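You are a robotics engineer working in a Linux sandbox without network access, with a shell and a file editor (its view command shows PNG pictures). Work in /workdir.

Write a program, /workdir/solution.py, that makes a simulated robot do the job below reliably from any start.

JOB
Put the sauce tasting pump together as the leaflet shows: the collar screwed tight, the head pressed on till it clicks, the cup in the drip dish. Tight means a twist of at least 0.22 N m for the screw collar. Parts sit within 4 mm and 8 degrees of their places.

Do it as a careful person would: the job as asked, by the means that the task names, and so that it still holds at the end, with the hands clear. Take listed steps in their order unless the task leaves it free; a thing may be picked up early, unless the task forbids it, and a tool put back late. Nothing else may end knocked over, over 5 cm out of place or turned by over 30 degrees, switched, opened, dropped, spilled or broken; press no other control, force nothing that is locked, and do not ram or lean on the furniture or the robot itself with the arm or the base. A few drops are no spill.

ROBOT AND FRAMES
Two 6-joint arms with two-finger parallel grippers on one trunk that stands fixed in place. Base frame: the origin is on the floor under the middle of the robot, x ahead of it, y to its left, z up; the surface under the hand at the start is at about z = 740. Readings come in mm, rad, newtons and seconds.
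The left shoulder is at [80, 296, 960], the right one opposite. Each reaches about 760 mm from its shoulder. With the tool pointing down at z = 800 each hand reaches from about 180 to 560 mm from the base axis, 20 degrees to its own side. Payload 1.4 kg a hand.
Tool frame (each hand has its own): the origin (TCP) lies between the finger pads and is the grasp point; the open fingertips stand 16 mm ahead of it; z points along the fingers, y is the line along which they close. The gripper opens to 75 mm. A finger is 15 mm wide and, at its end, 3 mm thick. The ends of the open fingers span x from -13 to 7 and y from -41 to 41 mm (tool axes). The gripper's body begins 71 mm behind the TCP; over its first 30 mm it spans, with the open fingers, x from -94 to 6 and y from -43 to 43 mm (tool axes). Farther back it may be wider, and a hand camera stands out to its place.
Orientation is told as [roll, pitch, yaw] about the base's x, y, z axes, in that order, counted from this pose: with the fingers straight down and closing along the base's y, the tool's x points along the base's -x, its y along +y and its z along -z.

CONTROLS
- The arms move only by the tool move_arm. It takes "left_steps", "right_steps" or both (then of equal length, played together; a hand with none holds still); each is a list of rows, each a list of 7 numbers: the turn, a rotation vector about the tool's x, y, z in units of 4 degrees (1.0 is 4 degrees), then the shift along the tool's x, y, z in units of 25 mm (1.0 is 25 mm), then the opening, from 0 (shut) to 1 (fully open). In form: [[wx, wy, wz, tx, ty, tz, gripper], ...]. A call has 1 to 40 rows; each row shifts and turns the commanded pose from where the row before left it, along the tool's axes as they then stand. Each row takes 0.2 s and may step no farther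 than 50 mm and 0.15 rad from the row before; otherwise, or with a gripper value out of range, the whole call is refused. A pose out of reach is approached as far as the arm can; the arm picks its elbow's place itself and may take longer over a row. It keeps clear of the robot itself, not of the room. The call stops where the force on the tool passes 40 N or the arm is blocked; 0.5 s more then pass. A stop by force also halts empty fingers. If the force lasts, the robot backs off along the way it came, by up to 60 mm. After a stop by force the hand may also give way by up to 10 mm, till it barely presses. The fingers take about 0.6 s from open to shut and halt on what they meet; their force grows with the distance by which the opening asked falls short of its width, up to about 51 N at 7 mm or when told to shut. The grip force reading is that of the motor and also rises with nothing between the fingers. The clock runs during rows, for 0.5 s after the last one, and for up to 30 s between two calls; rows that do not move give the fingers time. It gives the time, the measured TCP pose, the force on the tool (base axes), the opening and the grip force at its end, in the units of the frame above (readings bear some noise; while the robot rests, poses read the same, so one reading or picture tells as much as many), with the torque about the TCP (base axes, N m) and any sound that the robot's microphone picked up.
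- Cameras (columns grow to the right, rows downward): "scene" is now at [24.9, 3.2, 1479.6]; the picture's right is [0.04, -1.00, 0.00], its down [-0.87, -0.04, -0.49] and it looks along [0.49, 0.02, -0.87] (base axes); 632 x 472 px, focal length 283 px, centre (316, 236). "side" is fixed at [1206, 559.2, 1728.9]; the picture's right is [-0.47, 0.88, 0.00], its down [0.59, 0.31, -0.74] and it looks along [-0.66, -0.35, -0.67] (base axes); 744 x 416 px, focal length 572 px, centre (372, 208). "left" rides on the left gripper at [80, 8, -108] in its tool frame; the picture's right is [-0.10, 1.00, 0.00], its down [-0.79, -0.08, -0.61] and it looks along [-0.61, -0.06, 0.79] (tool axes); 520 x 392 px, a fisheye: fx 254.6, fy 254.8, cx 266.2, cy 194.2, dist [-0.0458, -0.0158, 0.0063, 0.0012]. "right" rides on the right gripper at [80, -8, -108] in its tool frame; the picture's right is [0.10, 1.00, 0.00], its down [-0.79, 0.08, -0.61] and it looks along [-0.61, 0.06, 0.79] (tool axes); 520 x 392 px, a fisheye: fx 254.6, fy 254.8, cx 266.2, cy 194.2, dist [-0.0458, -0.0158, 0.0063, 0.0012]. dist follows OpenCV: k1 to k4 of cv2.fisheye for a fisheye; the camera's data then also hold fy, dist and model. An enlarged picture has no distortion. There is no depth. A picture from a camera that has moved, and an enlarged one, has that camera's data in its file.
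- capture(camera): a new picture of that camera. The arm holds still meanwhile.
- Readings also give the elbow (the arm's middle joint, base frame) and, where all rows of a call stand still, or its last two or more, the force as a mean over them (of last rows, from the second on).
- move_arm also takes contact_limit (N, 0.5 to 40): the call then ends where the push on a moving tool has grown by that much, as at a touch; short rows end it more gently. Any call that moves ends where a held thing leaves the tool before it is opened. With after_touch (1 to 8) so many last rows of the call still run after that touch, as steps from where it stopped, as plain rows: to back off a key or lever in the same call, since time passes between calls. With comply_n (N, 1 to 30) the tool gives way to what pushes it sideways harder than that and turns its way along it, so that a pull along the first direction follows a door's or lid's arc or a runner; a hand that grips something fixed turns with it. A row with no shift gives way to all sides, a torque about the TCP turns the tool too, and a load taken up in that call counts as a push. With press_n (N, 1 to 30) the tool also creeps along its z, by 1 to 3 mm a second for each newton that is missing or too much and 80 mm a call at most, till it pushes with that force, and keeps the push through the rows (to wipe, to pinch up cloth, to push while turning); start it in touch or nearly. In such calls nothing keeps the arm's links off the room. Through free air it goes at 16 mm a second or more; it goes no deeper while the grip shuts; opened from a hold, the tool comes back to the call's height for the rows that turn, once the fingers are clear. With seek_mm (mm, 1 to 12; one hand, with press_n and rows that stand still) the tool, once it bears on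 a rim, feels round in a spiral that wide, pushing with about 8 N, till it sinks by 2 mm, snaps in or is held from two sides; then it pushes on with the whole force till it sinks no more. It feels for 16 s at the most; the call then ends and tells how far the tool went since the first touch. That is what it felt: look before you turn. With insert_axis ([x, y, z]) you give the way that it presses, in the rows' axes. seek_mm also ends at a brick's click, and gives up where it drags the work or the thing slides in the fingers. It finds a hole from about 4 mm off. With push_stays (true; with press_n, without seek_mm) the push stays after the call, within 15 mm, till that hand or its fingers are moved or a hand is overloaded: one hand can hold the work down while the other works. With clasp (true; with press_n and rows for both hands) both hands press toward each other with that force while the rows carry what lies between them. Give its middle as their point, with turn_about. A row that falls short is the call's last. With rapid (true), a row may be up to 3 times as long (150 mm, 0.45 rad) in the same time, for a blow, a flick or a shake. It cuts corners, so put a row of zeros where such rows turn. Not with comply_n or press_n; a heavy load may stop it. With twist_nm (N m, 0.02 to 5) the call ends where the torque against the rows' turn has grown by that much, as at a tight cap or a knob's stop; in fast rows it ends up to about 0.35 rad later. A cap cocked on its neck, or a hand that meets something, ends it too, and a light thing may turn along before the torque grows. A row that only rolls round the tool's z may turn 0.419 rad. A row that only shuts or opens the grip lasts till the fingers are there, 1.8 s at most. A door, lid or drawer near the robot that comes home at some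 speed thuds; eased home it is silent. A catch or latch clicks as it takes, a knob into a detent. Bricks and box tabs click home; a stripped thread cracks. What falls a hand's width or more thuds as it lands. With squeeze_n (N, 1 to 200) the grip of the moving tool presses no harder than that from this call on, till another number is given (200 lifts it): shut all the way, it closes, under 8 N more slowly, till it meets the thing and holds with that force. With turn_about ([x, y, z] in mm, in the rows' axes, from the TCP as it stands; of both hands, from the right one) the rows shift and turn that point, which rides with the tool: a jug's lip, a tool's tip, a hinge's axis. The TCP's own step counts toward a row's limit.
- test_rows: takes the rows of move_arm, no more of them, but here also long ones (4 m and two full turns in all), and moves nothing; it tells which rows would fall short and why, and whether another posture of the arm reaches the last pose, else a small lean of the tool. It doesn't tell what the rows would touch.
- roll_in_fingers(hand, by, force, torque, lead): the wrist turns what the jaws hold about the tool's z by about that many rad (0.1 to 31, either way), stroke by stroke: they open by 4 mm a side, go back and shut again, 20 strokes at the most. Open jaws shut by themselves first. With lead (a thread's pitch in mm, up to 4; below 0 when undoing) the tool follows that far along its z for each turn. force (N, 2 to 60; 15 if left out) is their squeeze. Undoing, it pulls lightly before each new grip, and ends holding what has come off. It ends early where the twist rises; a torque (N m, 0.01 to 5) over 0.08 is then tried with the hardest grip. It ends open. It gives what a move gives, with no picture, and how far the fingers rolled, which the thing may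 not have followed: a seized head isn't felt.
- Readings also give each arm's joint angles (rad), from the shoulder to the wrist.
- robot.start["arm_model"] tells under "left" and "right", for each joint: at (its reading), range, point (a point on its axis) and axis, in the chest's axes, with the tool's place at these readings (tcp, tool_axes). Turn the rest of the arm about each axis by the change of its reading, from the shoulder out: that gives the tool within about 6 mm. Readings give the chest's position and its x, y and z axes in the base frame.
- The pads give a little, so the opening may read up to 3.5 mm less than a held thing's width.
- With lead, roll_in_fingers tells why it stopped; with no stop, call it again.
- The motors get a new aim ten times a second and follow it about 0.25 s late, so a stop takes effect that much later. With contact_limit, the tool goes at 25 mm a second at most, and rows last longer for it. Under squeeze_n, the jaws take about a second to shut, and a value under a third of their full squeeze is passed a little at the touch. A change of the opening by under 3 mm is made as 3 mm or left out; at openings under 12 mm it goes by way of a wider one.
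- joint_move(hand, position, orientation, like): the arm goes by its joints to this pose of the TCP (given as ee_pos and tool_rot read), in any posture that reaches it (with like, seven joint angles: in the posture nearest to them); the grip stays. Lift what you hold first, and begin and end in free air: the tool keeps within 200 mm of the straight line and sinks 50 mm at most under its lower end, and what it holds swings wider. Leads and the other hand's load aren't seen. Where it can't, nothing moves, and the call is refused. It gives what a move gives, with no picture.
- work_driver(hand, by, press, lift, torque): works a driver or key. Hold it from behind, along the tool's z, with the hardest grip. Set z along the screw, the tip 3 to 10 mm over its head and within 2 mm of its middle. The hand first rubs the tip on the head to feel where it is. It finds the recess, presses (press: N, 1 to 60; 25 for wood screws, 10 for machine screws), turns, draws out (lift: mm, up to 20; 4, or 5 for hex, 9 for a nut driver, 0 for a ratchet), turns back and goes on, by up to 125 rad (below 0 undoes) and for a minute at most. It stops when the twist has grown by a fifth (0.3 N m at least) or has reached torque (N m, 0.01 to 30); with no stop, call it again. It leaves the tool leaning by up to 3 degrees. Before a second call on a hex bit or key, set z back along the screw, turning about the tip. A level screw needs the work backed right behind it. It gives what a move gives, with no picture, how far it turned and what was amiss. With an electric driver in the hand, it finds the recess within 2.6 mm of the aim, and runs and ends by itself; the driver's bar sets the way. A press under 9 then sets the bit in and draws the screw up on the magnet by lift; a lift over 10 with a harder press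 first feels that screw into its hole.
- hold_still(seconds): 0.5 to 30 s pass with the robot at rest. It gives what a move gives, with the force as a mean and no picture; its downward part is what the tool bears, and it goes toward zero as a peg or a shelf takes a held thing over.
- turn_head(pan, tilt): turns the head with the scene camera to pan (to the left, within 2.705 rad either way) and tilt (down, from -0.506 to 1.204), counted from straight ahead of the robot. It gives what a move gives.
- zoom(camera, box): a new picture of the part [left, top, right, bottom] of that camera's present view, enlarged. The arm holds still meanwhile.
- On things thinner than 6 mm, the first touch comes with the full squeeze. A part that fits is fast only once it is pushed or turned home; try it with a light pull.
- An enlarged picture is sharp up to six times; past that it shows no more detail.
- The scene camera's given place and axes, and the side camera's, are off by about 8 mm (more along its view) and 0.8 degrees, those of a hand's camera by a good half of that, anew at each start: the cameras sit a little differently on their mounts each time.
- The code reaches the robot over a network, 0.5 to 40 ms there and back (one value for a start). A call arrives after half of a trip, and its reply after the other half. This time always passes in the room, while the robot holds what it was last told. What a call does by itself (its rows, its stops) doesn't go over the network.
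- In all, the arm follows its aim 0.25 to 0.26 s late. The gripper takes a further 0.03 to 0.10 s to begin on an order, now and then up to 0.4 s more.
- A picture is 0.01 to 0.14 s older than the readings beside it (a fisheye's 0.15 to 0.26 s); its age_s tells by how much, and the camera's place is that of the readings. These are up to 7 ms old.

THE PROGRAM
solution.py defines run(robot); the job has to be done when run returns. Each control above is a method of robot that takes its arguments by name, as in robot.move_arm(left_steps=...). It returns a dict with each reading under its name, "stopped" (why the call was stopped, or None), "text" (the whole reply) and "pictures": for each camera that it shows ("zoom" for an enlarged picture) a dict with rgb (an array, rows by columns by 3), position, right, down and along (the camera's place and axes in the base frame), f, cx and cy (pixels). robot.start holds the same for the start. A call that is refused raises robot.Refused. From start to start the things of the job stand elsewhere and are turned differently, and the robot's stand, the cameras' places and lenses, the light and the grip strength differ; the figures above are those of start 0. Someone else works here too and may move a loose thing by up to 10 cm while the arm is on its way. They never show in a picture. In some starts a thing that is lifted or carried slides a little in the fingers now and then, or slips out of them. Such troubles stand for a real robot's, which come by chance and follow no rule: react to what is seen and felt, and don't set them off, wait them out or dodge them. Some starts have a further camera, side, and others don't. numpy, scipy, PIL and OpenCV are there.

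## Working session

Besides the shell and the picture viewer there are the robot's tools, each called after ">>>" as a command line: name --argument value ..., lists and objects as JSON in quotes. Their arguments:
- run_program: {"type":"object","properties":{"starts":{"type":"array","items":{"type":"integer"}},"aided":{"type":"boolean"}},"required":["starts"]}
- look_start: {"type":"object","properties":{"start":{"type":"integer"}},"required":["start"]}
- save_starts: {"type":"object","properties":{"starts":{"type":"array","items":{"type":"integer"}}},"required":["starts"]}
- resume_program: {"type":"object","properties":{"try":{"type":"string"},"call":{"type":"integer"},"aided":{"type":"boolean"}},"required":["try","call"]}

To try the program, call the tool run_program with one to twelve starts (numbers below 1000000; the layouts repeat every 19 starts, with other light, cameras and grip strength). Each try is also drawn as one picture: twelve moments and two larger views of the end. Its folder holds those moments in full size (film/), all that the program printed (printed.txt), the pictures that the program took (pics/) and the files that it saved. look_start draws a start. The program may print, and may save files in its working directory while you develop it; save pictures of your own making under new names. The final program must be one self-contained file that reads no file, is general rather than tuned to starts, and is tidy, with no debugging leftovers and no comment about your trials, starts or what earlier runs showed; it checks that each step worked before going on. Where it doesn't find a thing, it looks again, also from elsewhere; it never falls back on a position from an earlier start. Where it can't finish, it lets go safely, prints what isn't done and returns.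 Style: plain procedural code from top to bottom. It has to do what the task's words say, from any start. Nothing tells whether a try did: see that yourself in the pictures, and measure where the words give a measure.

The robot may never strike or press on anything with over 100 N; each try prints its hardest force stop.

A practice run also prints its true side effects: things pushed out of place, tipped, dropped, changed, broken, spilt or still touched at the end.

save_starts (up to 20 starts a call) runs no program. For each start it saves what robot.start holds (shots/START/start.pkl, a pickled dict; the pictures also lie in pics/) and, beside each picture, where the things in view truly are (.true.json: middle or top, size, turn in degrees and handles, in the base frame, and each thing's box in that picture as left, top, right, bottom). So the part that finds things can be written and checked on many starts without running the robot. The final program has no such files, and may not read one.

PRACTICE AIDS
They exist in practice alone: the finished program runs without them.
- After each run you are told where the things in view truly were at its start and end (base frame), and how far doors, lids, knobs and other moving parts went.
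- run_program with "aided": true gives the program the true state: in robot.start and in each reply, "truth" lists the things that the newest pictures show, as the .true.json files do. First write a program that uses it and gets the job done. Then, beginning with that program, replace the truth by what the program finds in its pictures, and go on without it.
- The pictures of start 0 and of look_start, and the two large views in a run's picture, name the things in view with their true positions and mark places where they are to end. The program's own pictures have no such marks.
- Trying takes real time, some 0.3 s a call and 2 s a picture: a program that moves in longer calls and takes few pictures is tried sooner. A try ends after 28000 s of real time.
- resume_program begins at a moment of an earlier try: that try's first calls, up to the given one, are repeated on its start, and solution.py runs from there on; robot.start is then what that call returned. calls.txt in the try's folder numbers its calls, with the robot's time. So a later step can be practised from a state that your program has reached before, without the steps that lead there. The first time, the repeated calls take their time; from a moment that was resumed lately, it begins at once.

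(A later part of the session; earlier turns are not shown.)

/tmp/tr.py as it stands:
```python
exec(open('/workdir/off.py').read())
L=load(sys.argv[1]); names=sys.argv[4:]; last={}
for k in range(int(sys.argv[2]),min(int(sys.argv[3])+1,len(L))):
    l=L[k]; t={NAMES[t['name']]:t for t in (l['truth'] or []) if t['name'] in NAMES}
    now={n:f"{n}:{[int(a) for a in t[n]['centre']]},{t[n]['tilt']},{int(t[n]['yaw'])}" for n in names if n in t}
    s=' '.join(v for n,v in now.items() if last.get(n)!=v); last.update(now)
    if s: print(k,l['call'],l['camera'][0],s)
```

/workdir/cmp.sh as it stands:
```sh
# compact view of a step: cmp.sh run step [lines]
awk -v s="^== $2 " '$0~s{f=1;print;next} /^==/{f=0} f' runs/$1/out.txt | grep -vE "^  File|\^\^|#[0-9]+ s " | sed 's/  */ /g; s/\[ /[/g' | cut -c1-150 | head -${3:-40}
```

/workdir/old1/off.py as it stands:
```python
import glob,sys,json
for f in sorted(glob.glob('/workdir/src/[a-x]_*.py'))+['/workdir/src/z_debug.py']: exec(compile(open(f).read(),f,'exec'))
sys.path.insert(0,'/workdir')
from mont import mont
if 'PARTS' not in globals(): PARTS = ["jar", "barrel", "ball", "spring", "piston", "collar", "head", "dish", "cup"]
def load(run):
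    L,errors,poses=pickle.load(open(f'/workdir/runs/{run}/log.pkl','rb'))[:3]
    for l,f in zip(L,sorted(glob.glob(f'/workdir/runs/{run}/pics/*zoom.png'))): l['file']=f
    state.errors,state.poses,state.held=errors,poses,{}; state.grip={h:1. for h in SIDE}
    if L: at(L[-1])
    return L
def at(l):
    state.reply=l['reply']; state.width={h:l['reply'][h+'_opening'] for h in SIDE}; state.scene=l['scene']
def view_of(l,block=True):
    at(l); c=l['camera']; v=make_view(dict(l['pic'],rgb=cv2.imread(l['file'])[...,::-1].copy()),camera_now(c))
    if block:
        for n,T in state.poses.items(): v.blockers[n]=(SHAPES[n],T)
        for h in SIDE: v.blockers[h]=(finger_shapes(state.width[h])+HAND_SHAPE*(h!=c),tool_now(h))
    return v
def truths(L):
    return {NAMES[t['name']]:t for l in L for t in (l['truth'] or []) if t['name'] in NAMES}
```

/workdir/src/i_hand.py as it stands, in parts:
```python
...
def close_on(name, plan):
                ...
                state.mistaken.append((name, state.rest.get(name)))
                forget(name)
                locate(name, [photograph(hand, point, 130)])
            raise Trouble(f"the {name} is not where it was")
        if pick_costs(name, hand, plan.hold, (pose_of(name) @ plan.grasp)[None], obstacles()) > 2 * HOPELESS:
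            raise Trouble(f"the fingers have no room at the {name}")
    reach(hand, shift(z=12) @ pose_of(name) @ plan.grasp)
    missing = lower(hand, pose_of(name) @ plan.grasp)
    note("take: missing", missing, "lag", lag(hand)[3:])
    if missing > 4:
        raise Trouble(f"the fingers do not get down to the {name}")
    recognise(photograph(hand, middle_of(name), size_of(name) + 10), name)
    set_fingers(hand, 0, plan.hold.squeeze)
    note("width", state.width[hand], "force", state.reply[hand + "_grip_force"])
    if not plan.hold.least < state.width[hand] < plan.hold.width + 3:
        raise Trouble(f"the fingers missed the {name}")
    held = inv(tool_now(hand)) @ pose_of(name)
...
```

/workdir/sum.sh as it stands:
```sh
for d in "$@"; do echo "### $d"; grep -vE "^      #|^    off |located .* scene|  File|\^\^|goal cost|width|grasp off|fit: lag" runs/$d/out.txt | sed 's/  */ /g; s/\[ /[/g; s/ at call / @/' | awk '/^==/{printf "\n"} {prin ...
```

>>> run_program --starts '[84,85,86,87,88,89,90,91]' --aided true

```text
start 84: the program ran to its end; ended at 1721 s after 1605 calls; force stops 0; side effects: none; picture: runs/037_start84/film.png
truly, at the start (base frame, mm): square pump jar middle [520.0, -301.0, 792.0], turned -129.0 degrees; pump barrel middle [296.0, 14.0, 758.0], turned -85.0 degrees; valve ball middle [229.0, 246.0, 746.0], turned 129.0 degrees; pump spring middle [260.0, -89.0, 758.0], turned 133.0 degrees; pump piston middle [427.0, 73.0, 773.0], turned -165.0 degrees; drip dish middle [310.0, -412.0, 748.0], turned 26.0 degrees; tasting cup middle [366.0, -209.0, 758.0], turned -90.0 degrees; screw collar middle [567.0, -185.0, 754.0], turned 118.0 degrees; pump head middle [416.0, 169.0, 764.0], turned -119.0 degrees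; drying board middle [384.0, 243.0, 767.0], turned -104.0 degrees; pump stand middle [408.0, -50.0, 760.0], turned -90.0 degrees; pump leaflet middle [609.0, 180.0, 873.0], turned -91.0 degrees
truly, at the end (base frame, mm): square pump jar middle [441.0, -51.0, 802.0], turned -90.0 degrees; pump barrel middle [441.0, -50.0, 813.0], turned 130.0 degrees; valve ball middle [441.0, -50.0, 815.0], turned 81.0 degrees; pump spring middle [441.0, -50.0, 832.0], turned 72.0 degrees; pump piston middle [441.0, -50.0, 883.0], turned -143.0 degrees; drip dish middle [368.0, -50.0, 758.0], turned 90.0 degrees; tasting cup middle [371.0, -50.0, 772.0], turned 137.0 degrees; screw collar middle [441.0, -51.0, 858.0], turned 140.0 degrees; pump head middle [412.0, -50.0, 920.0], turned -89.0 degrees; drying board middle [384.0, 243.0, 767.0], turned -104.0 degrees
    464 TROUBLE the fingers do not get down to the ball
calls 1605 pics 276 real 1181 cpu 173

start 85: the program ran to its end; ended at 1735 s after 1597 calls; force stops 0; side effects: none; picture: runs/037_start85/film.png
truly, at the start (base frame, mm): square pump jar middle [577.0, -102.0, 792.0], turned 33.0 degrees; pump barrel middle [507.0, 315.0, 756.0], turned -29.0 degrees; valve ball middle [349.0, 190.0, 746.0], turned -65.0 degrees; pump spring middle [379.0, 315.0, 766.0], turned 107.0 degrees; pump piston middle [434.0, 499.0, 773.0], turned 74.0 degrees; drip dish middle [376.0, -71.0, 748.0], turned -110.0 degrees; tasting cup middle [466.0, -104.0, 758.0], turned 2.0 degrees; screw collar middle [301.0, 106.0, 754.0], turned -106.0 degrees; pump head middle [473.0, 228.0, 762.0], turned 96.0 degrees; drying board middle [407.0, 325.0, 767.0], turned -81.0 degrees; pump stand middle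 [458.0, 100.0, 760.0], turned -90.0 degrees; pump leaflet middle [660.0, 367.0, 873.0], turned -90.0 degrees
truly, at the end (base frame, mm): square pump jar middle [491.0, 99.0, 802.0], turned 0.0 degrees; pump barrel middle [491.0, 99.0, 813.0], turned 78.0 degrees; valve ball middle [491.0, 99.0, 815.0], turned -117.0 degrees; pump spring middle [490.0, 100.0, 832.0], turned 44.0 degrees; pump piston middle [491.0, 99.0, 883.0], turned 16.0 degrees; drip dish middle [419.0, 100.0, 758.0], turned -90.0 degrees; tasting cup middle [420.0, 100.0, 772.0], turned -2.0 degrees; screw collar middle [491.0, 99.0, 858.0], turned -43.0 degrees; pump head middle [462.0, 99.0, 920.0], turned -90.0 degrees; drying board middle [407.0, 325.0, 767.0], turned -80.0 degrees; pump leaflet middle [660.0, 367.0, 873.0], turned -90.0 degrees
    1467 TROUBLE the right arm was stopped: stopped in row 13 (right hand): the held thing left the tool; the commanded pose is now the measured one
    1525 TROUBLE the left arm was stopped: stopped in row 5 (left hand): the held thing left the tool; the commanded pose is now the measured one
calls 1597 pics 275 real 1178 cpu 182

start 86: the program ran to its end; ended at 1213 s after 1192 calls; force stops 0; side effects: none; picture: runs/037_start86/film.png
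truly, at the start (base frame, mm): square pump jar middle [385.0, -275.0, 792.0], turned 171.0 degrees; pump barrel middle [426.0, 308.0, 753.0], turned -123.0 degrees; valve ball middle [354.0, 329.0, 746.0], turned -30.0 degrees; pump spring middle [370.0, 51.0, 758.0], turned -119.0 degrees; pump piston middle [292.0, 100.0, 781.0], turned -78.0 degrees; drip dish middle [369.0, -409.0, 748.0], turned -36.0 degrees; tasting cup middle [505.0, -211.0, 758.0], turned 39.0 degrees; screw collar middle [605.0, -195.0, 754.0], turned 134.0 degrees; pump head middle [242.0, 188.0, 756.0], turned 122.0 degrees; drying board middle [320.0, 195.0, 767.0], turned -90.0 degrees; pump stand middle [358.0, -50.0, 760.0], turned -90.0 degrees; pump leaflet middle [558.0, 163.0, 873.0], turned -89.0 degrees
truly, at the end (base frame, mm): square pump jar middle [390.0, -50.0, 802.0], turned 89.0 degrees; pump barrel middle [390.0, -50.0, 813.0], turned 49.0 degrees; valve ball middle [390.0, -50.0, 815.0], turned -124.0 degrees; pump spring middle [390.0, -49.0, 832.0], turned -113.0 degrees; pump piston middle [390.0, -50.0, 883.0], turned -159.0 degrees; drip dish middle [369.0, -409.0, 748.0], turned -36.0 degrees; tasting cup middle [505.0, -211.0, 758.0], turned 39.0 degrees; screw collar middle [390.0, -50.0, 858.0], turned 141.0 degrees; pump head middle [242.0, 188.0, 756.0], turned 122.0 degrees; drying board middle [320.0, 195.0, 767.0], turned -90.0 degrees; pump leaflet middle [558.0, 163.0, 873.0], turned -89.0 degrees
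    1017 TROUBLE no hand can get at the head
    1030 TROUBLE no hand can get at the head
    1043 TROUBLE no hand can get at the head
    1056 TROUBLE no hand can get at the head
    1070 TROUBLE no hand can get at the head
    1083 TROUBLE no hand can get at the head
    1096 TROUBLE no hand can get at the head
    1110 TROUBLE no hand can get at the head
    1123 TROUBLE no hand can get at the head
    1136 TROUBLE no hand can get at the head
    1150 TROUBLE no hand can get at the head
    1163 TROUBLE no hand can get at the head
    1176 TROUBLE no hand can get at the head
    1190 TROUBLE no hand can get at the head
Not done: the head clicked on (no hand can get at the head)
Not begun: the head upright; the dish in its frame; the cup in the dish; the spout over the cup; the cup in the middle of the dish
calls 1192 pics 328 real 981 cpu 192

start 87: the program ran to its end; ended at 1707 s after 1677 calls; force stops 0; side effects: none; picture: runs/037_start87/film.png
truly, at the start (base frame, mm): square pump jar middle [579.0, -314.0, 792.0], turned 1.0 degrees; pump barrel middle [398.0, 317.0, 761.0], turned 52.0 degrees; pump spring middle [285.0, 79.0, 758.0], turned -24.0 degrees; pump piston middle [441.0, 171.0, 781.0], turned 131.0 degrees; drip dish middle [339.0, -183.0, 748.0], turned -151.0 degrees; tasting cup middle [336.0, -89.0, 758.0], turned -100.0 degrees; screw collar middle [597.0, -147.0, 754.0], turned -13.0 degrees; pump head middle [380.0, 456.0, 756.0], turned 106.0 degrees; pump stand middle [458.0, 0.0, 760.0], turned -90.0 degrees; drying board middle [415.0, 224.0, 767.0], turned -91.0 degrees; pump leaflet middle [664.0, 240.0, 873.0], turned -90.0 degrees
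truly, at the end (base frame, mm): square pump jar middle [491.0, -1.0, 802.0], turned 89.0 degrees; pump barrel middle [490.0, -1.0, 813.0], turned 68.0 degrees; pump spring middle [489.0, -1.0, 832.0], turned -50.0 degrees; pump piston middle [490.0, -1.0, 883.0], turned 157.0 degrees; drip dish middle [418.0, -1.0, 758.0], turned -90.0 degrees; tasting cup middle [418.0, -1.0, 772.0], turned 110.0 degrees; screw collar middle [491.0, -1.0, 858.0], turned 4.0 degrees; pump head middle [462.0, -1.0, 920.0], turned -90.0 degrees; drying board middle [415.0, 224.0, 767.0], turned -91.0 degrees
    770 TROUBLE the fingers missed the barrel
    808 TROUBLE the fingers missed the barrel
    866 TROUBLE the fingers missed the barrel
calls 1677 pics 281 real 1174 cpu 172

start 88: the program ran to its end; ended at 1564 s after 1503 calls; force stops 0; side effects: none; picture: runs/037_start88/film.png
truly, at the start (base frame, mm): square pump jar middle [402.0, -422.0, 792.0], turned 1.0 degrees; pump barrel middle [428.0, 273.0, 757.0], turned -56.0 degrees; valve ball middle [427.0, 17.0, 746.0], turned -164.0 degrees; pump spring middle [315.0, 33.0, 766.0], turned 20.0 degrees; pump piston middle [468.0, 319.0, 773.0], turned 58.0 degrees; drip dish middle [398.0, -305.0, 748.0], turned -18.0 degrees; tasting cup middle [612.0, -270.0, 758.0], turned -81.0 degrees; screw collar middle [252.0, -104.0, 754.0], turned -66.0 degrees; pump head middle [290.0, 326.0, 756.0], turned -36.0 degrees; drying board middle [370.0, 145.0, 767.0], turned -90.0 degrees; pump stand middle [408.0, -100.0, 760.0], turned -90.0 degrees; pump leaflet middle [609.0, 111.0, 873.0], turned -88.0 degrees
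truly, at the end (base frame, mm): square pump jar middle [441.0, -101.0, 802.0], turned 180.0 degrees; pump barrel middle [440.0, -100.0, 813.0], turned 176.0 degrees; valve ball middle [440.0, -100.0, 815.0], turned -127.0 degrees; pump spring middle [440.0, -101.0, 832.0], turned -30.0 degrees; pump piston middle [440.0, -100.0, 883.0], turned -5.0 degrees; drip dish middle [369.0, -99.0, 758.0], turned 90.0 degrees; tasting cup middle [372.0, -101.0, 772.0], turned 159.0 degrees; screw collar middle [441.0, -101.0, 858.0], turned 146.0 degrees; pump head middle [412.0, -100.0, 920.0], turned -89.0 degrees; drying board middle [370.0, 145.0, 767.0], turned -90.0 degrees
calls 1503 pics 248 real 1096 cpu 155

start 89: the program ran to its end; ended at 637 s after 534 calls; force stops 0; side effects: none; picture: runs/037_start89/film.png
truly, at the start (base frame, mm): square pump jar middle [208.0, -260.0, 792.0], turned 27.0 degrees; pump barrel middle [196.0, 245.0, 753.0], turned 27.0 degrees; valve ball middle [199.0, 128.0, 746.0], turned 92.0 degrees; pump spring middle [362.0, 253.0, 766.0], turned -39.0 degrees; pump piston middle [228.0, 45.0, 773.0], turned -118.0 degrees; drip dish middle [270.0, -363.0, 748.0], turned -24.0 degrees; tasting cup middle [372.0, -323.0, 758.0], turned -139.0 degrees; screw collar middle [221.0, -125.0, 754.0], turned -6.0 degrees; pump head middle [337.0, 435.0, 756.0], turned -90.0 degrees; drying board middle [331.0, 221.0, 767.0], turned -84.0 degrees; pump stand middle [358.0, 0.0, 760.0], turned -90.0 degrees; pump leaflet middle [566.0, 226.0, 873.0], turned -89.0 degrees
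truly, at the end (base frame, mm): square pump jar middle [391.0, 0.0, 802.0], turned 180.0 degrees; pump barrel middle [196.0, 245.0, 753.0], turned 27.0 degrees; valve ball middle [199.0, 128.0, 746.0], turned 92.0 degrees; pump spring middle [362.0, 253.0, 766.0], turned -39.0 degrees; pump piston middle [228.0, 45.0, 773.0], turned -118.0 degrees; drip dish middle [270.0, -363.0, 748.0], turned -24.0 degrees; tasting cup middle [372.0, -323.0, 758.0], turned -139.0 degrees; screw collar middle [221.0, -125.0, 754.0], turned -6.0 degrees; pump head middle [337.0, 435.0, 756.0], turned -90.0 degrees; drying board middle [331.0, 221.0, 767.0], turned -84.0 degrees; pump leaflet middle [566.0, 226.0, 873.0], turned -89.0 degrees
    216 TROUBLE no hand can get at the barrel
    238 TROUBLE no hand can get at the barrel
    260 TROUBLE no hand can get at the barrel
    282 TROUBLE no hand can get at the barrel
    312 TROUBLE no hand can get at the barrel
    356 TROUBLE no hand can get at the barrel
    378 TROUBLE no hand can get at the barrel
    400 TROUBLE no hand can get at the barrel
    422 TROUBLE no hand can get at the barrel
    444 TROUBLE no hand can get at the barrel
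    466 TROUBLE no hand can get at the barrel
    488 TROUBLE no hand can get at the barrel
    510 TROUBLE no hand can get at the barrel
    532 TROUBLE no hand can get at the barrel
Not done: the barrel in the jar (no hand can get at the barrel)
Not begun: the ball in the barrel; the spring in the barrel; the piston in the barrel; the barrel in the middle of the jar; the collar on the jar; the collar screwed tight; the head clicked on; the head upright; the dish in its frame; the cup in the dish; the spout over the cup; the cup in the middle of the dish
calls 534 pics 246 real 573 cpu 159

start 90: the program ran to its end; ended at 1653 s after 1600 calls; force stops 0; side effects: none; picture: runs/037_start90/film.png
truly, at the start (base frame, mm): square pump jar middle [606.0, -179.0, 792.0], turned 78.0 degrees; pump barrel middle [470.0, 285.0, 761.0], turned -106.0 degrees; valve ball middle [301.0, -103.0, 746.0], turned -23.0 degrees; pump spring middle [319.0, -59.0, 758.0], turned 180.0 degrees; pump piston middle [323.0, 253.0, 773.0], turned 141.0 degrees; drip dish middle [493.0, -233.0, 748.0], turned 15.0 degrees; tasting cup middle [550.0, -329.0, 758.0], turned 124.0 degrees; screw collar middle [321.0, -400.0, 754.0], turned 105.0 degrees; pump head middle [380.0, 207.0, 764.0], turned 156.0 degrees; pump stand middle [458.0, -50.0, 760.0], turned -90.0 degrees; drying board middle [425.0, 244.0, 767.0], turned -92.0 degrees; pump leaflet middle [654.0, 210.0, 873.0], turned -92.0 degrees
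truly, at the end (base frame, mm): square pump jar middle [491.0, -49.0, 802.0], turned 90.0 degrees; pump barrel middle [491.0, -49.0, 813.0], turned -1.0 degrees; valve ball middle [491.0, -49.0, 815.0], turned 121.0 degrees; pump spring middle [491.0, -49.0, 832.0], turned 179.0 degrees; pump piston middle [491.0, -49.0, 883.0], turned 56.0 degrees; drip dish middle [418.0, -50.0, 758.0], turned 89.0 degrees; tasting cup middle [421.0, -51.0, 772.0], turned 120.0 degrees; screw collar middle [491.0, -49.0, 858.0], turned -178.0 degrees; pump head middle [462.0, -48.0, 920.0], turned -90.0 degrees; drying board middle [425.0, 244.0, 767.0], turned -92.0 degrees
calls 1600 pics 256 real 1182 cpu 163

start 91: the program ran to its end; ended at 1713 s after 1639 calls; force stops 0; side effects: none; picture: runs/037_start91/film.png
truly, at the start (base frame, mm): square pump jar middle [457.0, -152.0, 792.0], turned -81.0 degrees; pump barrel middle [347.0, 357.0, 761.0], turned -37.0 degrees; valve ball middle [272.0, 319.0, 754.0], turned -84.0 degrees; pump spring middle [321.0, 235.0, 766.0], turned 171.0 degrees; pump piston middle [274.0, -101.0, 773.0], turned 161.0 degrees; drip dish middle [335.0, -335.0, 748.0], turned 9.0 degrees; tasting cup middle [303.0, -197.0, 758.0], turned 7.0 degrees; screw collar middle [329.0, -130.0, 754.0], turned -176.0 degrees; pump head middle [350.0, 165.0, 764.0], turned 94.0 degrees; drying board middle [330.0, 259.0, 767.0], turned -88.0 degrees; pump stand middle [408.0, 0.0, 760.0], turned -90.0 degrees; pump leaflet middle [601.0, 277.0, 873.0], turned -89.0 degrees
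truly, at the end (base frame, mm): square pump jar middle [441.0, 0.0, 802.0], turned -90.0 degrees; pump barrel middle [440.0, 1.0, 813.0], turned -11.0 degrees; valve ball middle [440.0, 1.0, 815.0], turned -179.0 degrees; pump spring middle [440.0, 1.0, 832.0], turned 112.0 degrees; pump piston middle [441.0, 0.0, 883.0], turned 160.0 degrees; drip dish middle [369.0, 0.0, 758.0], turned 90.0 degrees; tasting cup middle [371.0, 0.0, 772.0], turned 171.0 degrees; screw collar middle [441.0, 0.0, 858.0], turned -179.0 degrees; pump head middle [412.0, 1.0, 920.0], turned -91.0 degrees; drying board middle [330.0, 259.0, 767.0], turned -88.0 degrees; pump leaflet middle [601.0, 277.0, 873.0], turned -89.0 degrees
calls 1639 pics 269 real 1190 cpu 172
```

```bash
cd /workdir; sh sum.sh 037_start84 037_start85 037_start87 | sed 's/truth {[^}]*}//g; s/take: missing/tm/g' | cut -c1-520
```

```text
### 037_start84

== 0 the look round @0 t 0 | off truth: {'jar': [-1.0, -4.0, 0.0], 'barrel': [-4.0, -0.0, -1.0], 'ball': [-4.0, 1.0, 0.0], 'spring': [-4.0, -2.0, 0.0], 'piston': [-3.0, -1.0, 1.0], 'dish': [-4.0, -4 |
== 1 the jar in the stand @75 t 110 | plan right True 0.07 56 18.04 | tm -0.66 lag [0.67 0.22 -1.42] | fit: off [0. -0.5 -0.07 0.96 0.08 -0.15] | in seat [-0.03 -0.02 89.9 0.11 -0.01 0.24] |  |
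== 2 the barrel in the jar @209 t 230 | plan right False 0.15 26.2 10.85 | tm -0.71 lag [1.72 -1.45 -3.03] | plan right True 0.66 27 4.81 | tm -0.06 lag [1.64 -0.65 -3.33] | fit: off [0.51 -1.13 -0.16 3.88 1.71 -0.04] | in seat [-0.19 -0.28 164.69 0.48 -0.67 -0.29] |  |
== 3 the ball in the barrel @420 t 435 | plan right True 0.6 12 25.79 | tm 4.0 lag [1.16 -2.05 -8.45] | TROUBLE the fingers do not get down to the ball | plan left True 0.63 12 0.13 | tm 0.07 lag [0.02 0.8 -1.1 ] | fit: off [-0.03 0.21 0.05 -0.79 0.96 -0.63] | in seat [0. -0. 0.01 0.04 -0.09 0.12] |  |
== 4 the spring in the barrel @546 t 577 | plan right True 0.23 18 14.53 | tm -0.2 lag [-0.11 0.69 -1.26] | fit: off [-0.31 0.05 0.05 -0.25 -0.84 0.47] | in seat [-0.44 -2.91 10.84 1.37 1.59 -0.11] |  |
== 5 the piston in the barrel @660 t 690 | plan left True 0.04 11 56.27 | tm -0.15 lag [0.83 0.18 -1.32] | fit: off [-0.34 -0.58 -0.06 0.91 -0.27 0.93] | in seat [0.01 -0.73 134.94 0.57 1.18 0.64] |  |
== 6 the barrel in the middle of the jar @768 t 790 | misplaced barrel [0. 0. 0. 2.95 3.75 0. ] | tm -2.3 lag [1.89 -0.98 -2.85] | misplaced barrel [0. 0. 0. 0.16 -1.31 0. ] |  |
== 7 the collar on the jar @822 t 850 | plan right True 0.48 51.4 14.05 | tm -0.52 lag [1.31 0.95 -1.86] | fit: off [0.08 -0.11 0.24 -0.4 0.28 -0.14] | in seat [0.5 -0.12 -59.69 0.27 0.04 -0.23] |  |
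== 8 the collar screwed tight @964 t 986 | left 9.14 5:-0.01/-0.01 35:0.01/0.05 65:-0.03/0.03 95:-0.03/-0.00 125:0.02/0.04 155:-0.03/-0.05 180:-0.01/-0.00 | left 8.25 5:-0.01/-0.01 35:0.03/-0.02 65:-0.01/0.01 95:0.02/-0.00 125:-0.04/-0.01 155:-0.01/-0.03 180:0.01/-0.03 | left 7.04 5:0.00/-0.06 35:0.01/-0.01 65:-0.01/0.00 95:0.02/0.01 125:-0.02/-0.02 155:0.02/0.03 180:-0.03/0.01 | left 5.68 5:-0.02/-0.00 35:-0.02/-0.06 65:0.00/-0.03 95:-0.02/0.08 125:-0.01/0.02 155:0.07/0.03 180:-0.04/0.03 | left 4.66 5:0.07/-0.09 3
== 9 the head clicked on @1140 t 1213 | plan left True 0.11 38 25.86 | tm -0.55 lag [0.42 -0.1 -0.48] | fit: off [-0.46 -0.41 0.06 1.35 -0.67 10.42] | !! 1253 move_arm None ['heard: snap'] | press [-20.59 16.09 -60.53] [-1.7, 2.5, 13.9] True |  |
== 10 the head upright @1260 t 1326 | misplaced head [0.89 0.99 -0.36 -0.65 -0.45 0. ] |  |
== 11 the dish in its frame @1266 t 1332 | plan right True 0.77 2 1.0 | tm -1.33 lag [1.96 -5.4 -2. ] | fit: off [2.19 -0.2 0.01 0.66 -0.34 -0.28] | in seat [0.26 -0.01 0.36 -0.17 0.1 -0.32] |  |
== 12 the cup in the dish @1387 t 1468 | plan right True 0.63 44 45.16 | tm -1.11 lag [1.32 -4.89 -3.28] | fit: off [0.17 -0.36 -0.16 2.26 1.45 0.77] | in seat [-0.49 -1.03 134.82 4.47 -1.37 -0.83] |  |
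== 13 the spout over the cup @1500 t 1591 | misplaced head [0.71 0.67 -0.98 -0.41 -0.63 0. ] |  |
== 14 the cup in the middle of the dish @1507 t 1600 | misplaced cup [0. 0. 0. -2.18 -4.39 0. ] | tm -1.07 lag [0.01 -2.88 -0.49] | misplaced cup [0. 0. 0. -5.2 1.95 0. ] | tm -1.11 lag [1.02 -0.3 -0.56] | misplaced cup [0. 0. 0. -2.71 -0.56 0. ] |  |
== 99 end @1605 t 1721 |
### 037_start85

== 0 the look round @0 t 0 | off truth: {'jar': [-3.0, -9.0, 0.0], 'barrel': [-2.0, -4.0, -1.0], 'ball': [-6.0, -3.0, 0.0], 'spring': [-6.0, -4.0, -0.0], 'piston': [-2.0, -2.0, 1.0], 'dish': [-6.0,  |
== 1 the jar in the stand @75 t 113 | plan right True 0.07 56 41.29 | tm 0.37 lag [0.46 -0.77 -2.85] | fit: off [0.01 0.1 0.02 -0.01 -0.1 1.05] | in seat [0.05 -0.53 0.31 0.77 -0.61 -0.17] |  |
== 2 the barrel in the jar @209 t 230 | plan left True 0.72 27 4.34 | tm -0.15 lag [-1.94 0.81 -2.55] | fit: off [-0.33 -0.74 0.29 4.27 -1.31 -0.35] | in seat [-0.24 -0.17 -179.72 3.12 -1.4 -0.45] |  |
== 3 the ball in the barrel @345 t 359 | plan left True 0.58 12 18.88 | tm 1.28 lag [0.42 0.51 -8.79] | fit: off [0.04 0.07 0.14 -0.43 0.51 -1.35] | in seat [0.01 -0.01 -0. 0.23 0.17 0.3 ] |  |
== 4 the spring in the barrel @442 t 462 | plan left True 0.27 18 18.66 | tm 0.16 lag [0.77 -0.78 -1.41] | fit: off [-0.52 -2.92 -0.01 0.97 0.58 -0.62] | in seat [-2.79 3.32 10.38 -0.86 -2.11 -0.05] |  |
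== 5 the piston in the barrel @535 t 557 | plan left True 0.04 11 53.71 | tm 0.03 lag [-0.19 -0.43 -1.8 ] | fit: off [-0.45 -0.56 0.25 0.93 -0.32 0.46] | in seat [0.42 0.21 120.26 -0.76 0.2 0.92] |  |
== 6 the barrel in the middle of the jar @627 t 644 | misplaced barrel [0. 0. 0. -4.54 1.55 0. ] | tm 0.49 lag [0.01 0.12 -3.65] | misplaced barrel [0. 0. 0. -0.7 -0.27 0. ] |  |
== 7 the collar on the jar @680 t 704 | plan left True 0.52 51.4 18.04 | tm -1.06 lag [0.39 0.72 -1.08] | fit: off [-0.2 -0.13 0.24 0.51 -0.8 1.8 ] | in seat [-0.01 0.25 75.27 -0.29 -0.11 -0.26] |  |
== 8 the collar screwed tight @830 t 842 | left 8.43 5:-0.04/-0.02 35:0.03/-0.01 65:0.03/0.01 95:-0.11/-0.03 125:-0.07/0.06 155:0.00/0.04 180:-0.01/0.05 | left 7.84 5:0.05/-0.00 35:-0.01/-0.01 65:-0.00/-0.01 95:0.03/-0.00 125:-0.06/0.02 155:0.03/0.08 180:0.03/0.05 | left 6.52 5:0.01/-0.06 35:0.01/-0.01 65:-0.01/-0.03 95:0.01/-0.01 125:0.03/0.03 155:-0.01/0.03 180:-0.05/0.08 | left 5.11 5:-0.03/-0.02 35:0.04/0.00 65:-0.06/-0.06 95:0.00/0.04 125:-0.04/-0.02 155:0.04/-0.02 180:-0.05/0.02 | left 3.16 5:0.02/-0.07 35:0.
== 9 the head clicked on @1006 t 1068 | plan left False 0.13 38 4.61 | tm -0.68 lag [-6.7 0.97 0.68] | plan left True 0.1 38 20.66 | tm -1.63 lag [-5.8 1.38 1.2 ] | fit: off [-0.18 -0.47 0.12 1.6 -0.41 9.95] | !! 1165 move_arm None ['heard: snap'] | press [-28.62 13.82 -52.31] [-0.8, -0.5, 16.0] True |  |
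== 10 the head upright @1172 t 1241 | misplaced head [0.03 4.9 -0.02 2.71 -0.52 0. ] | tm -0.8 lag [-6.2 2.17 1.04] | misplaced head [0.75 5.41 -0.25 3.01 -0.61 0. ] | tm -0.35 lag [-6.2 2.17 -0. ] | misplaced head [1.04 5.65 0.06 3.15 -0.66 0. ] | tm -1.34 lag [-6. 2.26 2.44] | misplaced head [1.05 3.82 -0.4 1.88 -0.62 0. ] |  |
== 11 the dish in its frame @1338 t 1413 | plan left True 0.85 2 0.92 | tm 0.08 lag [-6.5 4.29 -0.83] | fit: off [-0.22 -0.19 0.24 1. -0.22 0.89] | in seat [0.48 0.1 -0.11 0.01 -1.11 -0.21] |  |
== 12 the cup in the dish @1427 t 1526 | plan right True 0.9 44 48.61 | tm 0.38 lag [2.05 -1.71 -2.02] | !! 1467 move_arm stopped in row 13 (right hand): the held thing left the tool; the commanded pose is now the measured one [] | TROUBLE the right arm was stopped: stopped in row 13 (right hand): the held thing left the tool; the commanded pose is now the measured one | plan left True 0.22 44 19.63 | tm -1.24 lag [0.74 -0.23 -0.73] | !! 1525 move_arm stopped in row 5 (left hand): the held thing left the tool; the 
== 13 the spout over the cup @1536 t 1655 | misplaced head [1.34 1.11 -0.36 -1.02 -0.57 0. ] |  |
== 14 the cup in the middle of the dish @1544 t 1665 | misplaced cup [0. 0. 0. 0.29 -4.96 0. ] | tm 0.32 lag [-0.38 -0.48 -1.15] | misplaced cup [0. 0. 0. -0.57 -0.58 0. ] |  |
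== 99 end @1597 t 1735 |
### 037_start87

== 0 the look round @0 t 0 | off truth: {'jar': [6.0, -1.0, 0.0], 'barrel': [-4.0, 3.0, 3.0], 'spring': [-2.0, 1.0, -0.0], 'piston': [-1.0, 3.0, 0.0], 'dish': [2.0, -2.0, -0.0], 'cup': [1.0, -0.0, 0 |
== 1 the jar in the stand @75 t 110 | plan right True 0.07 56 37.86 | tm -1.48 lag [-0.89 -0.06 -1.81] | fit: off [-0.56 0.14 -1.1 0.14 -1.46 0.97] | in seat [-0.22 -0.54 179.89 -0.57 -0.09 0.29] |  |
== 2 the barrel in the jar @195 t 214 | plan left False 0.27 26.2 42.94 | tm -1.74 lag [0.66 0.1 -1.14] | plan right True 0.53 27 2.68 | tm -0.59 lag [-1.33 0.91 -1.64] | fit: off [0.66 -0.68 0.28 2.15 -0.04 -0.71] | in seat [0.05 -0.13 0.16 -0.45 1.58 -0.56] |  |
== 3 the ball in the barrel @402 t 410 | plan right True 0.85 12 35.13 | tm 3.03 lag [-0.14 0.38 -7.03] | fit: off [-0.16 -0.11 -0.09 0.17 -0.14 -0.38] | in seat [0. -0. -0.01 0.2 0.08 0.3 ] |  |
== 4 the spring in the barrel @493 t 506 | plan right True 0.3 18 26.47 | tm -1.17 lag [-0.31 0.33 -1.18] | fit: off [0.56 -1.14 0.5 0.46 0.45 1.04] | in seat [3.89 -0.02 22.3 0.99 3.04 -0.15] |  |
== 5 the piston in the barrel @616 t 622 | plan right True 0.04 11 55.67 | tm -0.03 lag [1.14 0.8 -1.86] | fit: off [0.43 -0.6 0.07 0.48 0.77 0.36] | in seat [-0.13 0.56 -164.92 -0.74 -0.05 0.74] |  |
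== 6 the barrel in the middle of the jar @721 t 717 | misplaced barrel [0. 0. 0. 0.55 -3.77 0. ] | tm -3.44 lag [0.71 0.65 -0.92] | TROUBLE the fingers missed the barrel | misplaced barrel [0. 0. 0. 0.38 -4.5 0. ] | tm -0.18 lag [0.6 0.57 -2.45] | TROUBLE the fingers missed the barrel | misplaced barrel [0. 0. 0. 0.14 -4.68 0. ] | tm -1.61 lag [0.08 0.91 -2.13] | TROUBLE the fingers missed the barrel | misplaced barrel [0. 0. 0. 0. -4.64 0. ] | tm -0.35 lag [0.58 0.78 -2.49] | misplaced barrel [0. 0. 0. -0.31 0.05 
== 7 the collar on the jar @940 t 937 | plan right True 0.59 51.4 22.91 | tm -0.76 lag [0.86 0.6 -2.59] | fit: off [0.02 0.21 -0.11 0.69 0.62 0.1 ] | in seat [0.43 -0.03 -150.14 -0.26 0.88 -0.49] |  |
== 8 the collar screwed tight @1114 t 1082 | left 9.81 5:0.01/-0.04 35:-0.00/-0.05 65:-0.02/0.03 95:-0.02/0.04 125:-0.01/-0.02 140:-0.06/-0.06 | left 9.51 5:0.05/0.00 35:-0.01/-0.03 65:0.02/-0.01 95:0.02/0.01 125:0.00/-0.05 140:0.01/-0.05 | left 8.73 5:-0.02/0.02 35:0.00/-0.02 65:0.00/-0.01 95:0.03/0.02 125:0.00/0.01 140:0.02/-0.01 | left 8.06 5:-0.02/0.00 35:-0.03/-0.00 65:0.01/-0.01 95:0.03/-0.02 125:0.04/-0.07 140:0.01/-0.06 | left 6.68 5:-0.01/-0.04 35:-0.01/-0.03 65:-0.03/0.04 95:-0.03/-0.02 125:0.02/-0.02 140
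== 9 the head clicked on @1281 t 1292 | plan left False 0.05 38 17.12 | tm -0.47 lag [1.29 -0.07 1.27] | plan left True 0.28 38 29.33 | tm -0.49 lag [-0.31 -0.51 0.54] | fit: off [-0.49 -0.39 0. 0.23 -0.48 10.67] | !! 1424 move_arm None ['heard: snap'] | press [-26.92 19.74 -63.81] [2.6, -1.0, 16.6] True |  |
== 10 the head upright @1431 t 1441 | misplaced head [1.1 0.73 0.1 0.33 0.55 0. ] |  |
== 11 the dish in its frame @1437 t 1447 | plan right True 0.75 2 1.54 | tm -0.2 lag [1.55 0.73 -2.24] | fit: off [-0.21 -0.22 -0. -0.57 -1.45 1.52] | in seat [0.27 1.42 -0.13 -1.81 0.98 0.79] |  |
== 12 the cup in the dish @1568 t 1579 | plan right True 0.61 44 45.37 | tm 0.08 lag [1.08 0.68 -1.19] | fit: off [0.18 -0.03 0.33 0.68 -0.23 2.54] | in seat [-1.11 0.16 120.51 -0.3 -1.76 -0.45] |  |
== 13 the spout over the cup @1661 t 1682 | misplaced head [0.16 0.1 0.25 0.26 0.74 0. ] |  |
== 14 the cup in the middle of the dish @1668 t 1691 | misplaced cup [0. 0. 0. -1.42 0.65 0. ] |  |
== 99 end @1677 t 1707 |
```

View /workdir/runs/037_start85/film.png

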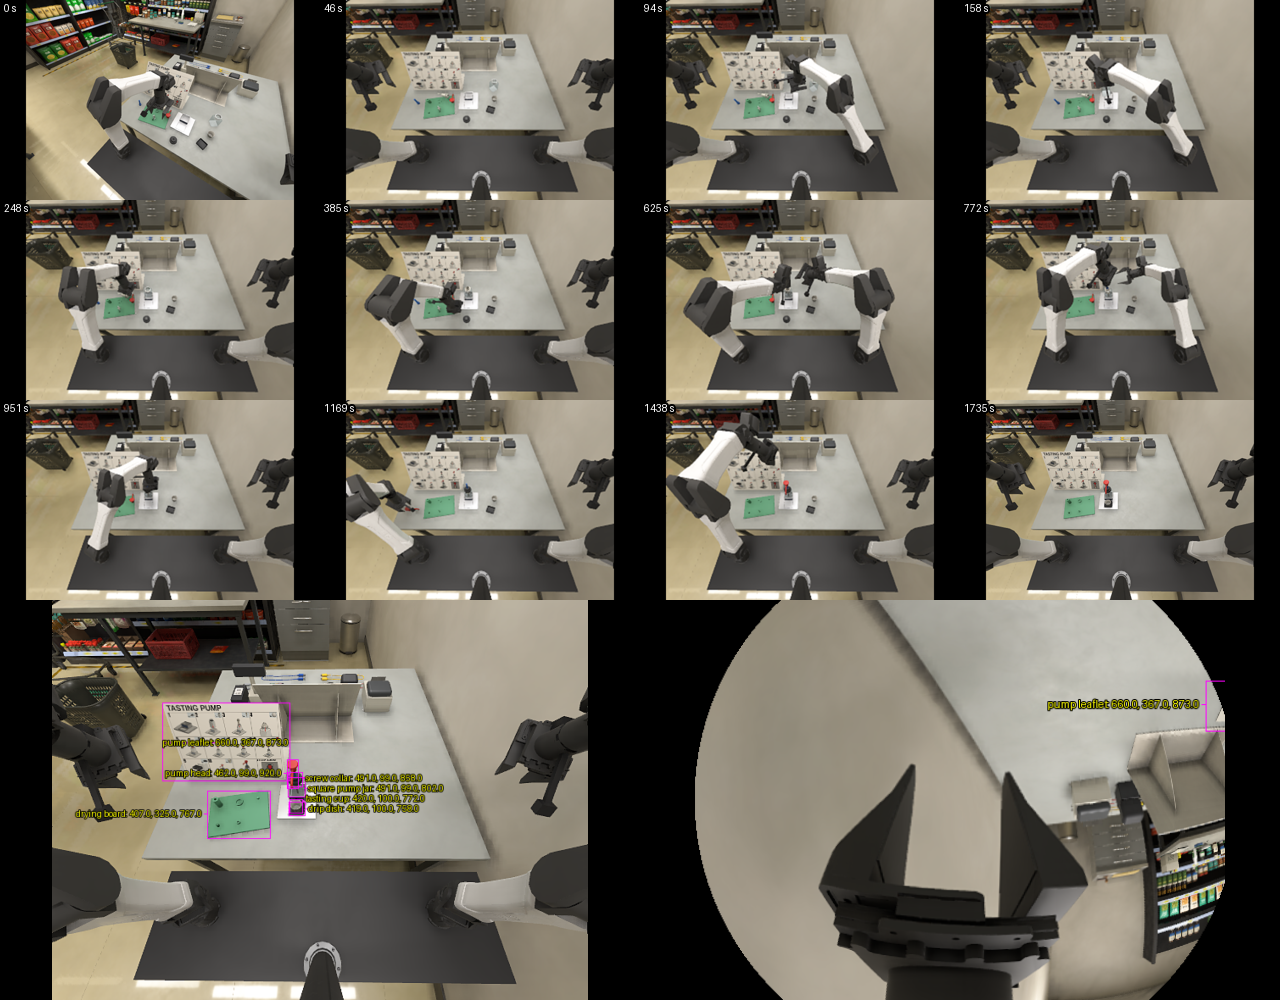

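```bash
cd /workdir; for r in 84 88 90 91; do echo "#### $r"; sh cmp.sh 037_start$r 14 60 | grep -E "misplaced|truth|grasp off|width|==" ; done; echo; sh cmp.sh 037_start85 12 80 | grep -vE "stand|jar|collar"; echo; sh cmp.sh 037_start87 6 70 | grep -E "width|take|TROUBLE"
```

```text
#### 84
== 14 the cup in the middle of the dish at call 1507 t 1600
 misplaced cup [0. 0. 0. -2.18 -4.39 0. ]
 width 36.7 force 7.6
 grasp off [-0.13 0.44 0.08 1.09 1.17 -1.51]
 misplaced cup [0. 0. 0. -5.2 1.95 0. ]
 width 39.6 force 3.6
 grasp off [-0.29 0.44 -0.36 -0.17 0.65 -0.84]
 misplaced cup [0. 0. 0. -2.71 -0.56 0. ]
 truth {'dish': ([368.0, -50.0, 758.0], 0, 90.0), 'cup': ([371.0, -50.0, 772.0], 0, 137.0)}
#### 88
== 14 the cup in the middle of the dish at call 1387 t 1432
 misplaced cup [0. 0. 0. -4.82 -2.46 0. ]
 width 39.8 force 3.6
 grasp off [-0.09 0.44 0.23 -0.98 -1.53 -0.87]
 misplaced cup [0. 0. 0. -4.54 2.75 0. ]
 width 39.1 force 4.6
 grasp off [-0.23 0.44 -0.02 0.79 0.37 -1.93]
 misplaced cup [0. 0. 0. -2.89 1.15 0. ]
 truth {'dish': ([369.0, -99.0, 758.0], 0, 90.0), 'cup': ([372.0, -101.0, 772.0], 0, 159.0)}
#### 90
== 14 the cup in the middle of the dish at call 1534 t 1574
 misplaced cup [0. 0. 0. 2.13 -2.9 0. ]
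 width 38.6 force 4.3
 grasp off [0.14 0.08 0.08 -0.29 0.19 -0.52]
 misplaced cup [0. 0. 0. -1.82 0.27 0. ]
 truth {'dish': ([418.0, -50.0, 758.0], 0, 89.0), 'cup': ([421.0, -51.0, 772.0], 0, 120.0)}
#### 91
== 14 the cup in the middle of the dish at call 1524 t 1561
 misplaced cup [0. 0. 0. -0.94 -4.34 0. ]
 width 36.5 force 6.3
 grasp off [0.13 0.17 -0.25 -1.48 -2.04 -0.31]
 misplaced cup [0. 0. 0. -5.12 -1.22 0. ]
 width 39.7 force 2.9
 grasp off [0.16 0.45 0.07 -0.03 -1.04 -1.02]
 misplaced cup [0. 0. 0. -2.65 -0.16 0. ]
 truth {'dish': ([369.0, 0.0, 758.0], 0, 90.0), 'cup': ([371.0, 0.0, 772.0], 0, 171.0)}

== 12 the cup in the dish at call 1427 t 1526
 plan right True 0.9 44 48.61
 #240 r cup q0.73 sh1.00 s3 d[0.2 0.9 0.1][-0.2 2.5 2.9]
 #241 r cup q0.69 sh1.00 s1 d[0.1 0.3 0.1][0.2 0.8 1.7]
 #242 r cup q0.66 sh1.00 s1 d[0.2 0.2 -0.1][0.4 -0.2 0.9]
 take: missing 0.38 lag [2.05 -1.71 -2.02]
 #243 r cup q0.63 sh1.00 s1 d[0.1 0.1 0.1][0.6 0.4 0.8]
 width 39.2 force 3.8
 grasp off [-0.09 0.04 -0.54 1.1 1.96 -1.32]
 #244 r cup q0.45 sh0.88 s1 d[-0. 0.6 -0.4][-0.2 0.9 -2.7]
 goal cost 0.04
 !! 1467 move_arm stopped in row 13 (right hand): the held thing left the tool; the commanded pose is now the measured one []
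 TROUBLE the right arm was stopped: stopped in row 13 (right hand): the held thing left the tool; the commanded pose is now the measured one
 located cup 0.71 scene [312.04 88.61 758.7 ] [0.98 0. 0.19]
 plan left True 0.22 44 19.63
 #257 l cup q0.55 sh1.00 s0 d[-0.3 0.1 0.1][-0.5 0.2 0.3]
 #258 l cup q0.53 sh1.00 s0 d[-0.4 0.2 0.1][0.3 0.6 0.1]
 #259 l cup q0.54 sh1.00 s0 d[-0.1 0.1 -0.1][-0.1 0.2 -0.1]
 take: missing -1.24 lag [0.74 -0.23 -0.73]
 #260 l cup q0.55 sh1.00 s0 d[-0.1 0. -0.2][-0.2 -0.3 0.2]
 width 39.5 force 4.0
 grasp off [0.15 -0.03 0.03 0.24 -0.65 -1.22]
 #261 l cup q0.55 sh0.94 s0 d[0.1 -0. -0.4][-0.3 -0.3 -0.3]
 goal cost 0.16
 !! 1525 move_arm stopped in row 5 (left hand): the held thing left the tool; the commanded pose is now the measured one []
 TROUBLE the left arm was stopped: stopped in row 5 (left hand): the held thing left the tool; the commanded pose is now the measured one
 #262 l dish q0.60 sh0.78 s0 d[0. 0.1 0.3][0.1 -0.9 0.2]
 #262 l cup q0.82 sh0.88 s2 d[-0.8 -0. -0.1][-2.4 5.9 2. ]
 #263 r dish q0.60 sh0.80 s1 d[0. 0.1 0.2][-0.8 1.2 0.2]
 #263 r cup q0.57 sh0.97 s1 d[0.2 -0.1 -0. ][1. -0.9 -0.4]
 in seat [-0.23 0.75 -0.43 4.62 0.65 0.76]
 truth {'dish': ([419.0, 100.0, 758.0], 0, -90.0), 'cup': ([419.0, 104.0, 772.0], 0, -1.0)}

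 take: missing -3.44 lag [0.71 0.65 -0.92]
 width 37.0 force 30.6
 TROUBLE the fingers missed the barrel
 take: missing -0.18 lag [0.6 0.57 -2.45]
 width 36.9 force 25.6
 TROUBLE the fingers missed the barrel
 take: missing -1.61 lag [0.08 0.91 -2.13]
 width 36.7 force 30.6
 TROUBLE the fingers missed the barrel
 take: missing -0.35 lag [0.58 0.78 -2.49]
 width 25.5 force 31.1
```

```bash
cd /workdir; sed -n '1462,1470p;1518,1528p' runs/037_start85/calls.txt | tr '\n' ';'; echo; python /tmp/tr.py 037_start85 239 264 cup dish; for r in 84 88 91; do n=$(grep -A400 "^== 12" runs/037_start$r/out.txt | grep -oE "#[0-9]+" | tr -d '#' | sed -n '1p;$p' | tr '\n' ' '); echo $r $n; python /tmp/tr.py 037_start$r $n cup dish; done
```

```text
1462 1566.6 s move_arm;1463 1569.1 s move_arm;1464 1570.1 s hold_still;1465 1570.1 s zoom;1466 1575.0 s move_arm;1467 1579.2 s move_arm;1468 1580.0 s move_arm;1469 1580.7 s move_arm;1470 1581.4 s move_arm;1518 1622.9 s move_arm;1519 1625.5 s move_arm;1520 1626.5 s hold_still;1521 1626.5 s zoom;1522 1630.2 s move_arm;1523 1632.7 s move_arm;1524 1635.0 s move_arm;1525 1637.9 s move_arm;1526 1638.6 s move_arm;1527 1639.4 s move_arm;1528 1640.7 s move_arm;
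239 1436 r cup:[466, -104, 758],0,2 dish:[419, 100, 758],0,-90
244 1465 r cup:[460, -104, 826],0,1
245 1474 s cup:[313, 92, 759],80,111
261 1521 l cup:[311, 92, 826],80,115
262 1533 l cup:[419, 104, 772],0,-1
84 240 275
240 1391 s cup:[366, -209, 758],0,-90 dish:[367, -50, 758],0,90
246 1430 r cup:[364, -205, 827],0,-90
247 1436 r cup:[366, -44, 804],1,135
248 1449 r cup:[368, -50, 799],1,135
250 1458 r cup:[368, -50, 790],1,135
252 1472 r cup:[367, -51, 788],1,135
254 1488 r cup:[369, -49, 772],1,136 dish:[368, -50, 758],0,90
256 1496 l cup:[369, -46, 772],0,136
267 1553 l cup:[373, -52, 772],0,136
274 1600 l cup:[371, -50, 772],0,137
88 214 247
214 1278 s cup:[612, -270, 758],0,-81 dish:[369, -99, 758],0,90
220 1322 r cup:[615, -271, 832],1,-80
221 1328 r cup:[371, -95, 800],2,160
222 1334 r cup:[369, -100, 798],2,159
224 1346 r cup:[368, -99, 790],2,159
226 1369 r cup:[370, -100, 772],0,160
228 1377 l cup:[373, -97, 772],0,160
239 1447 l cup:[373, -102, 772],0,159
246 1498 l cup:[372, -101, 772],0,159
91 229 268
229 1376 s cup:[303, -197, 758],0,7 dish:[369, 0, 758],0,90
235 1405 l cup:[298, -196, 821],0,10
236 1411 l cup:[372, 6, 798],0,175
237 1424 l cup:[370, 2, 798],0,174
239 1438 l cup:[369, -1, 791],0,175
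241 1452 l cup:[368, -1, 789],0,176
243 1466 l cup:[368, 1, 789],0,176
245 1480 l cup:[368, 0, 787],1,176
247 1505 l cup:[370, 0, 772],0,176
249 1513 l cup:[369, 4, 772],0,175
260 1584 l cup:[374, 1, 772],0,176
267 1633 l cup:[371, 0, 772],0,171
```

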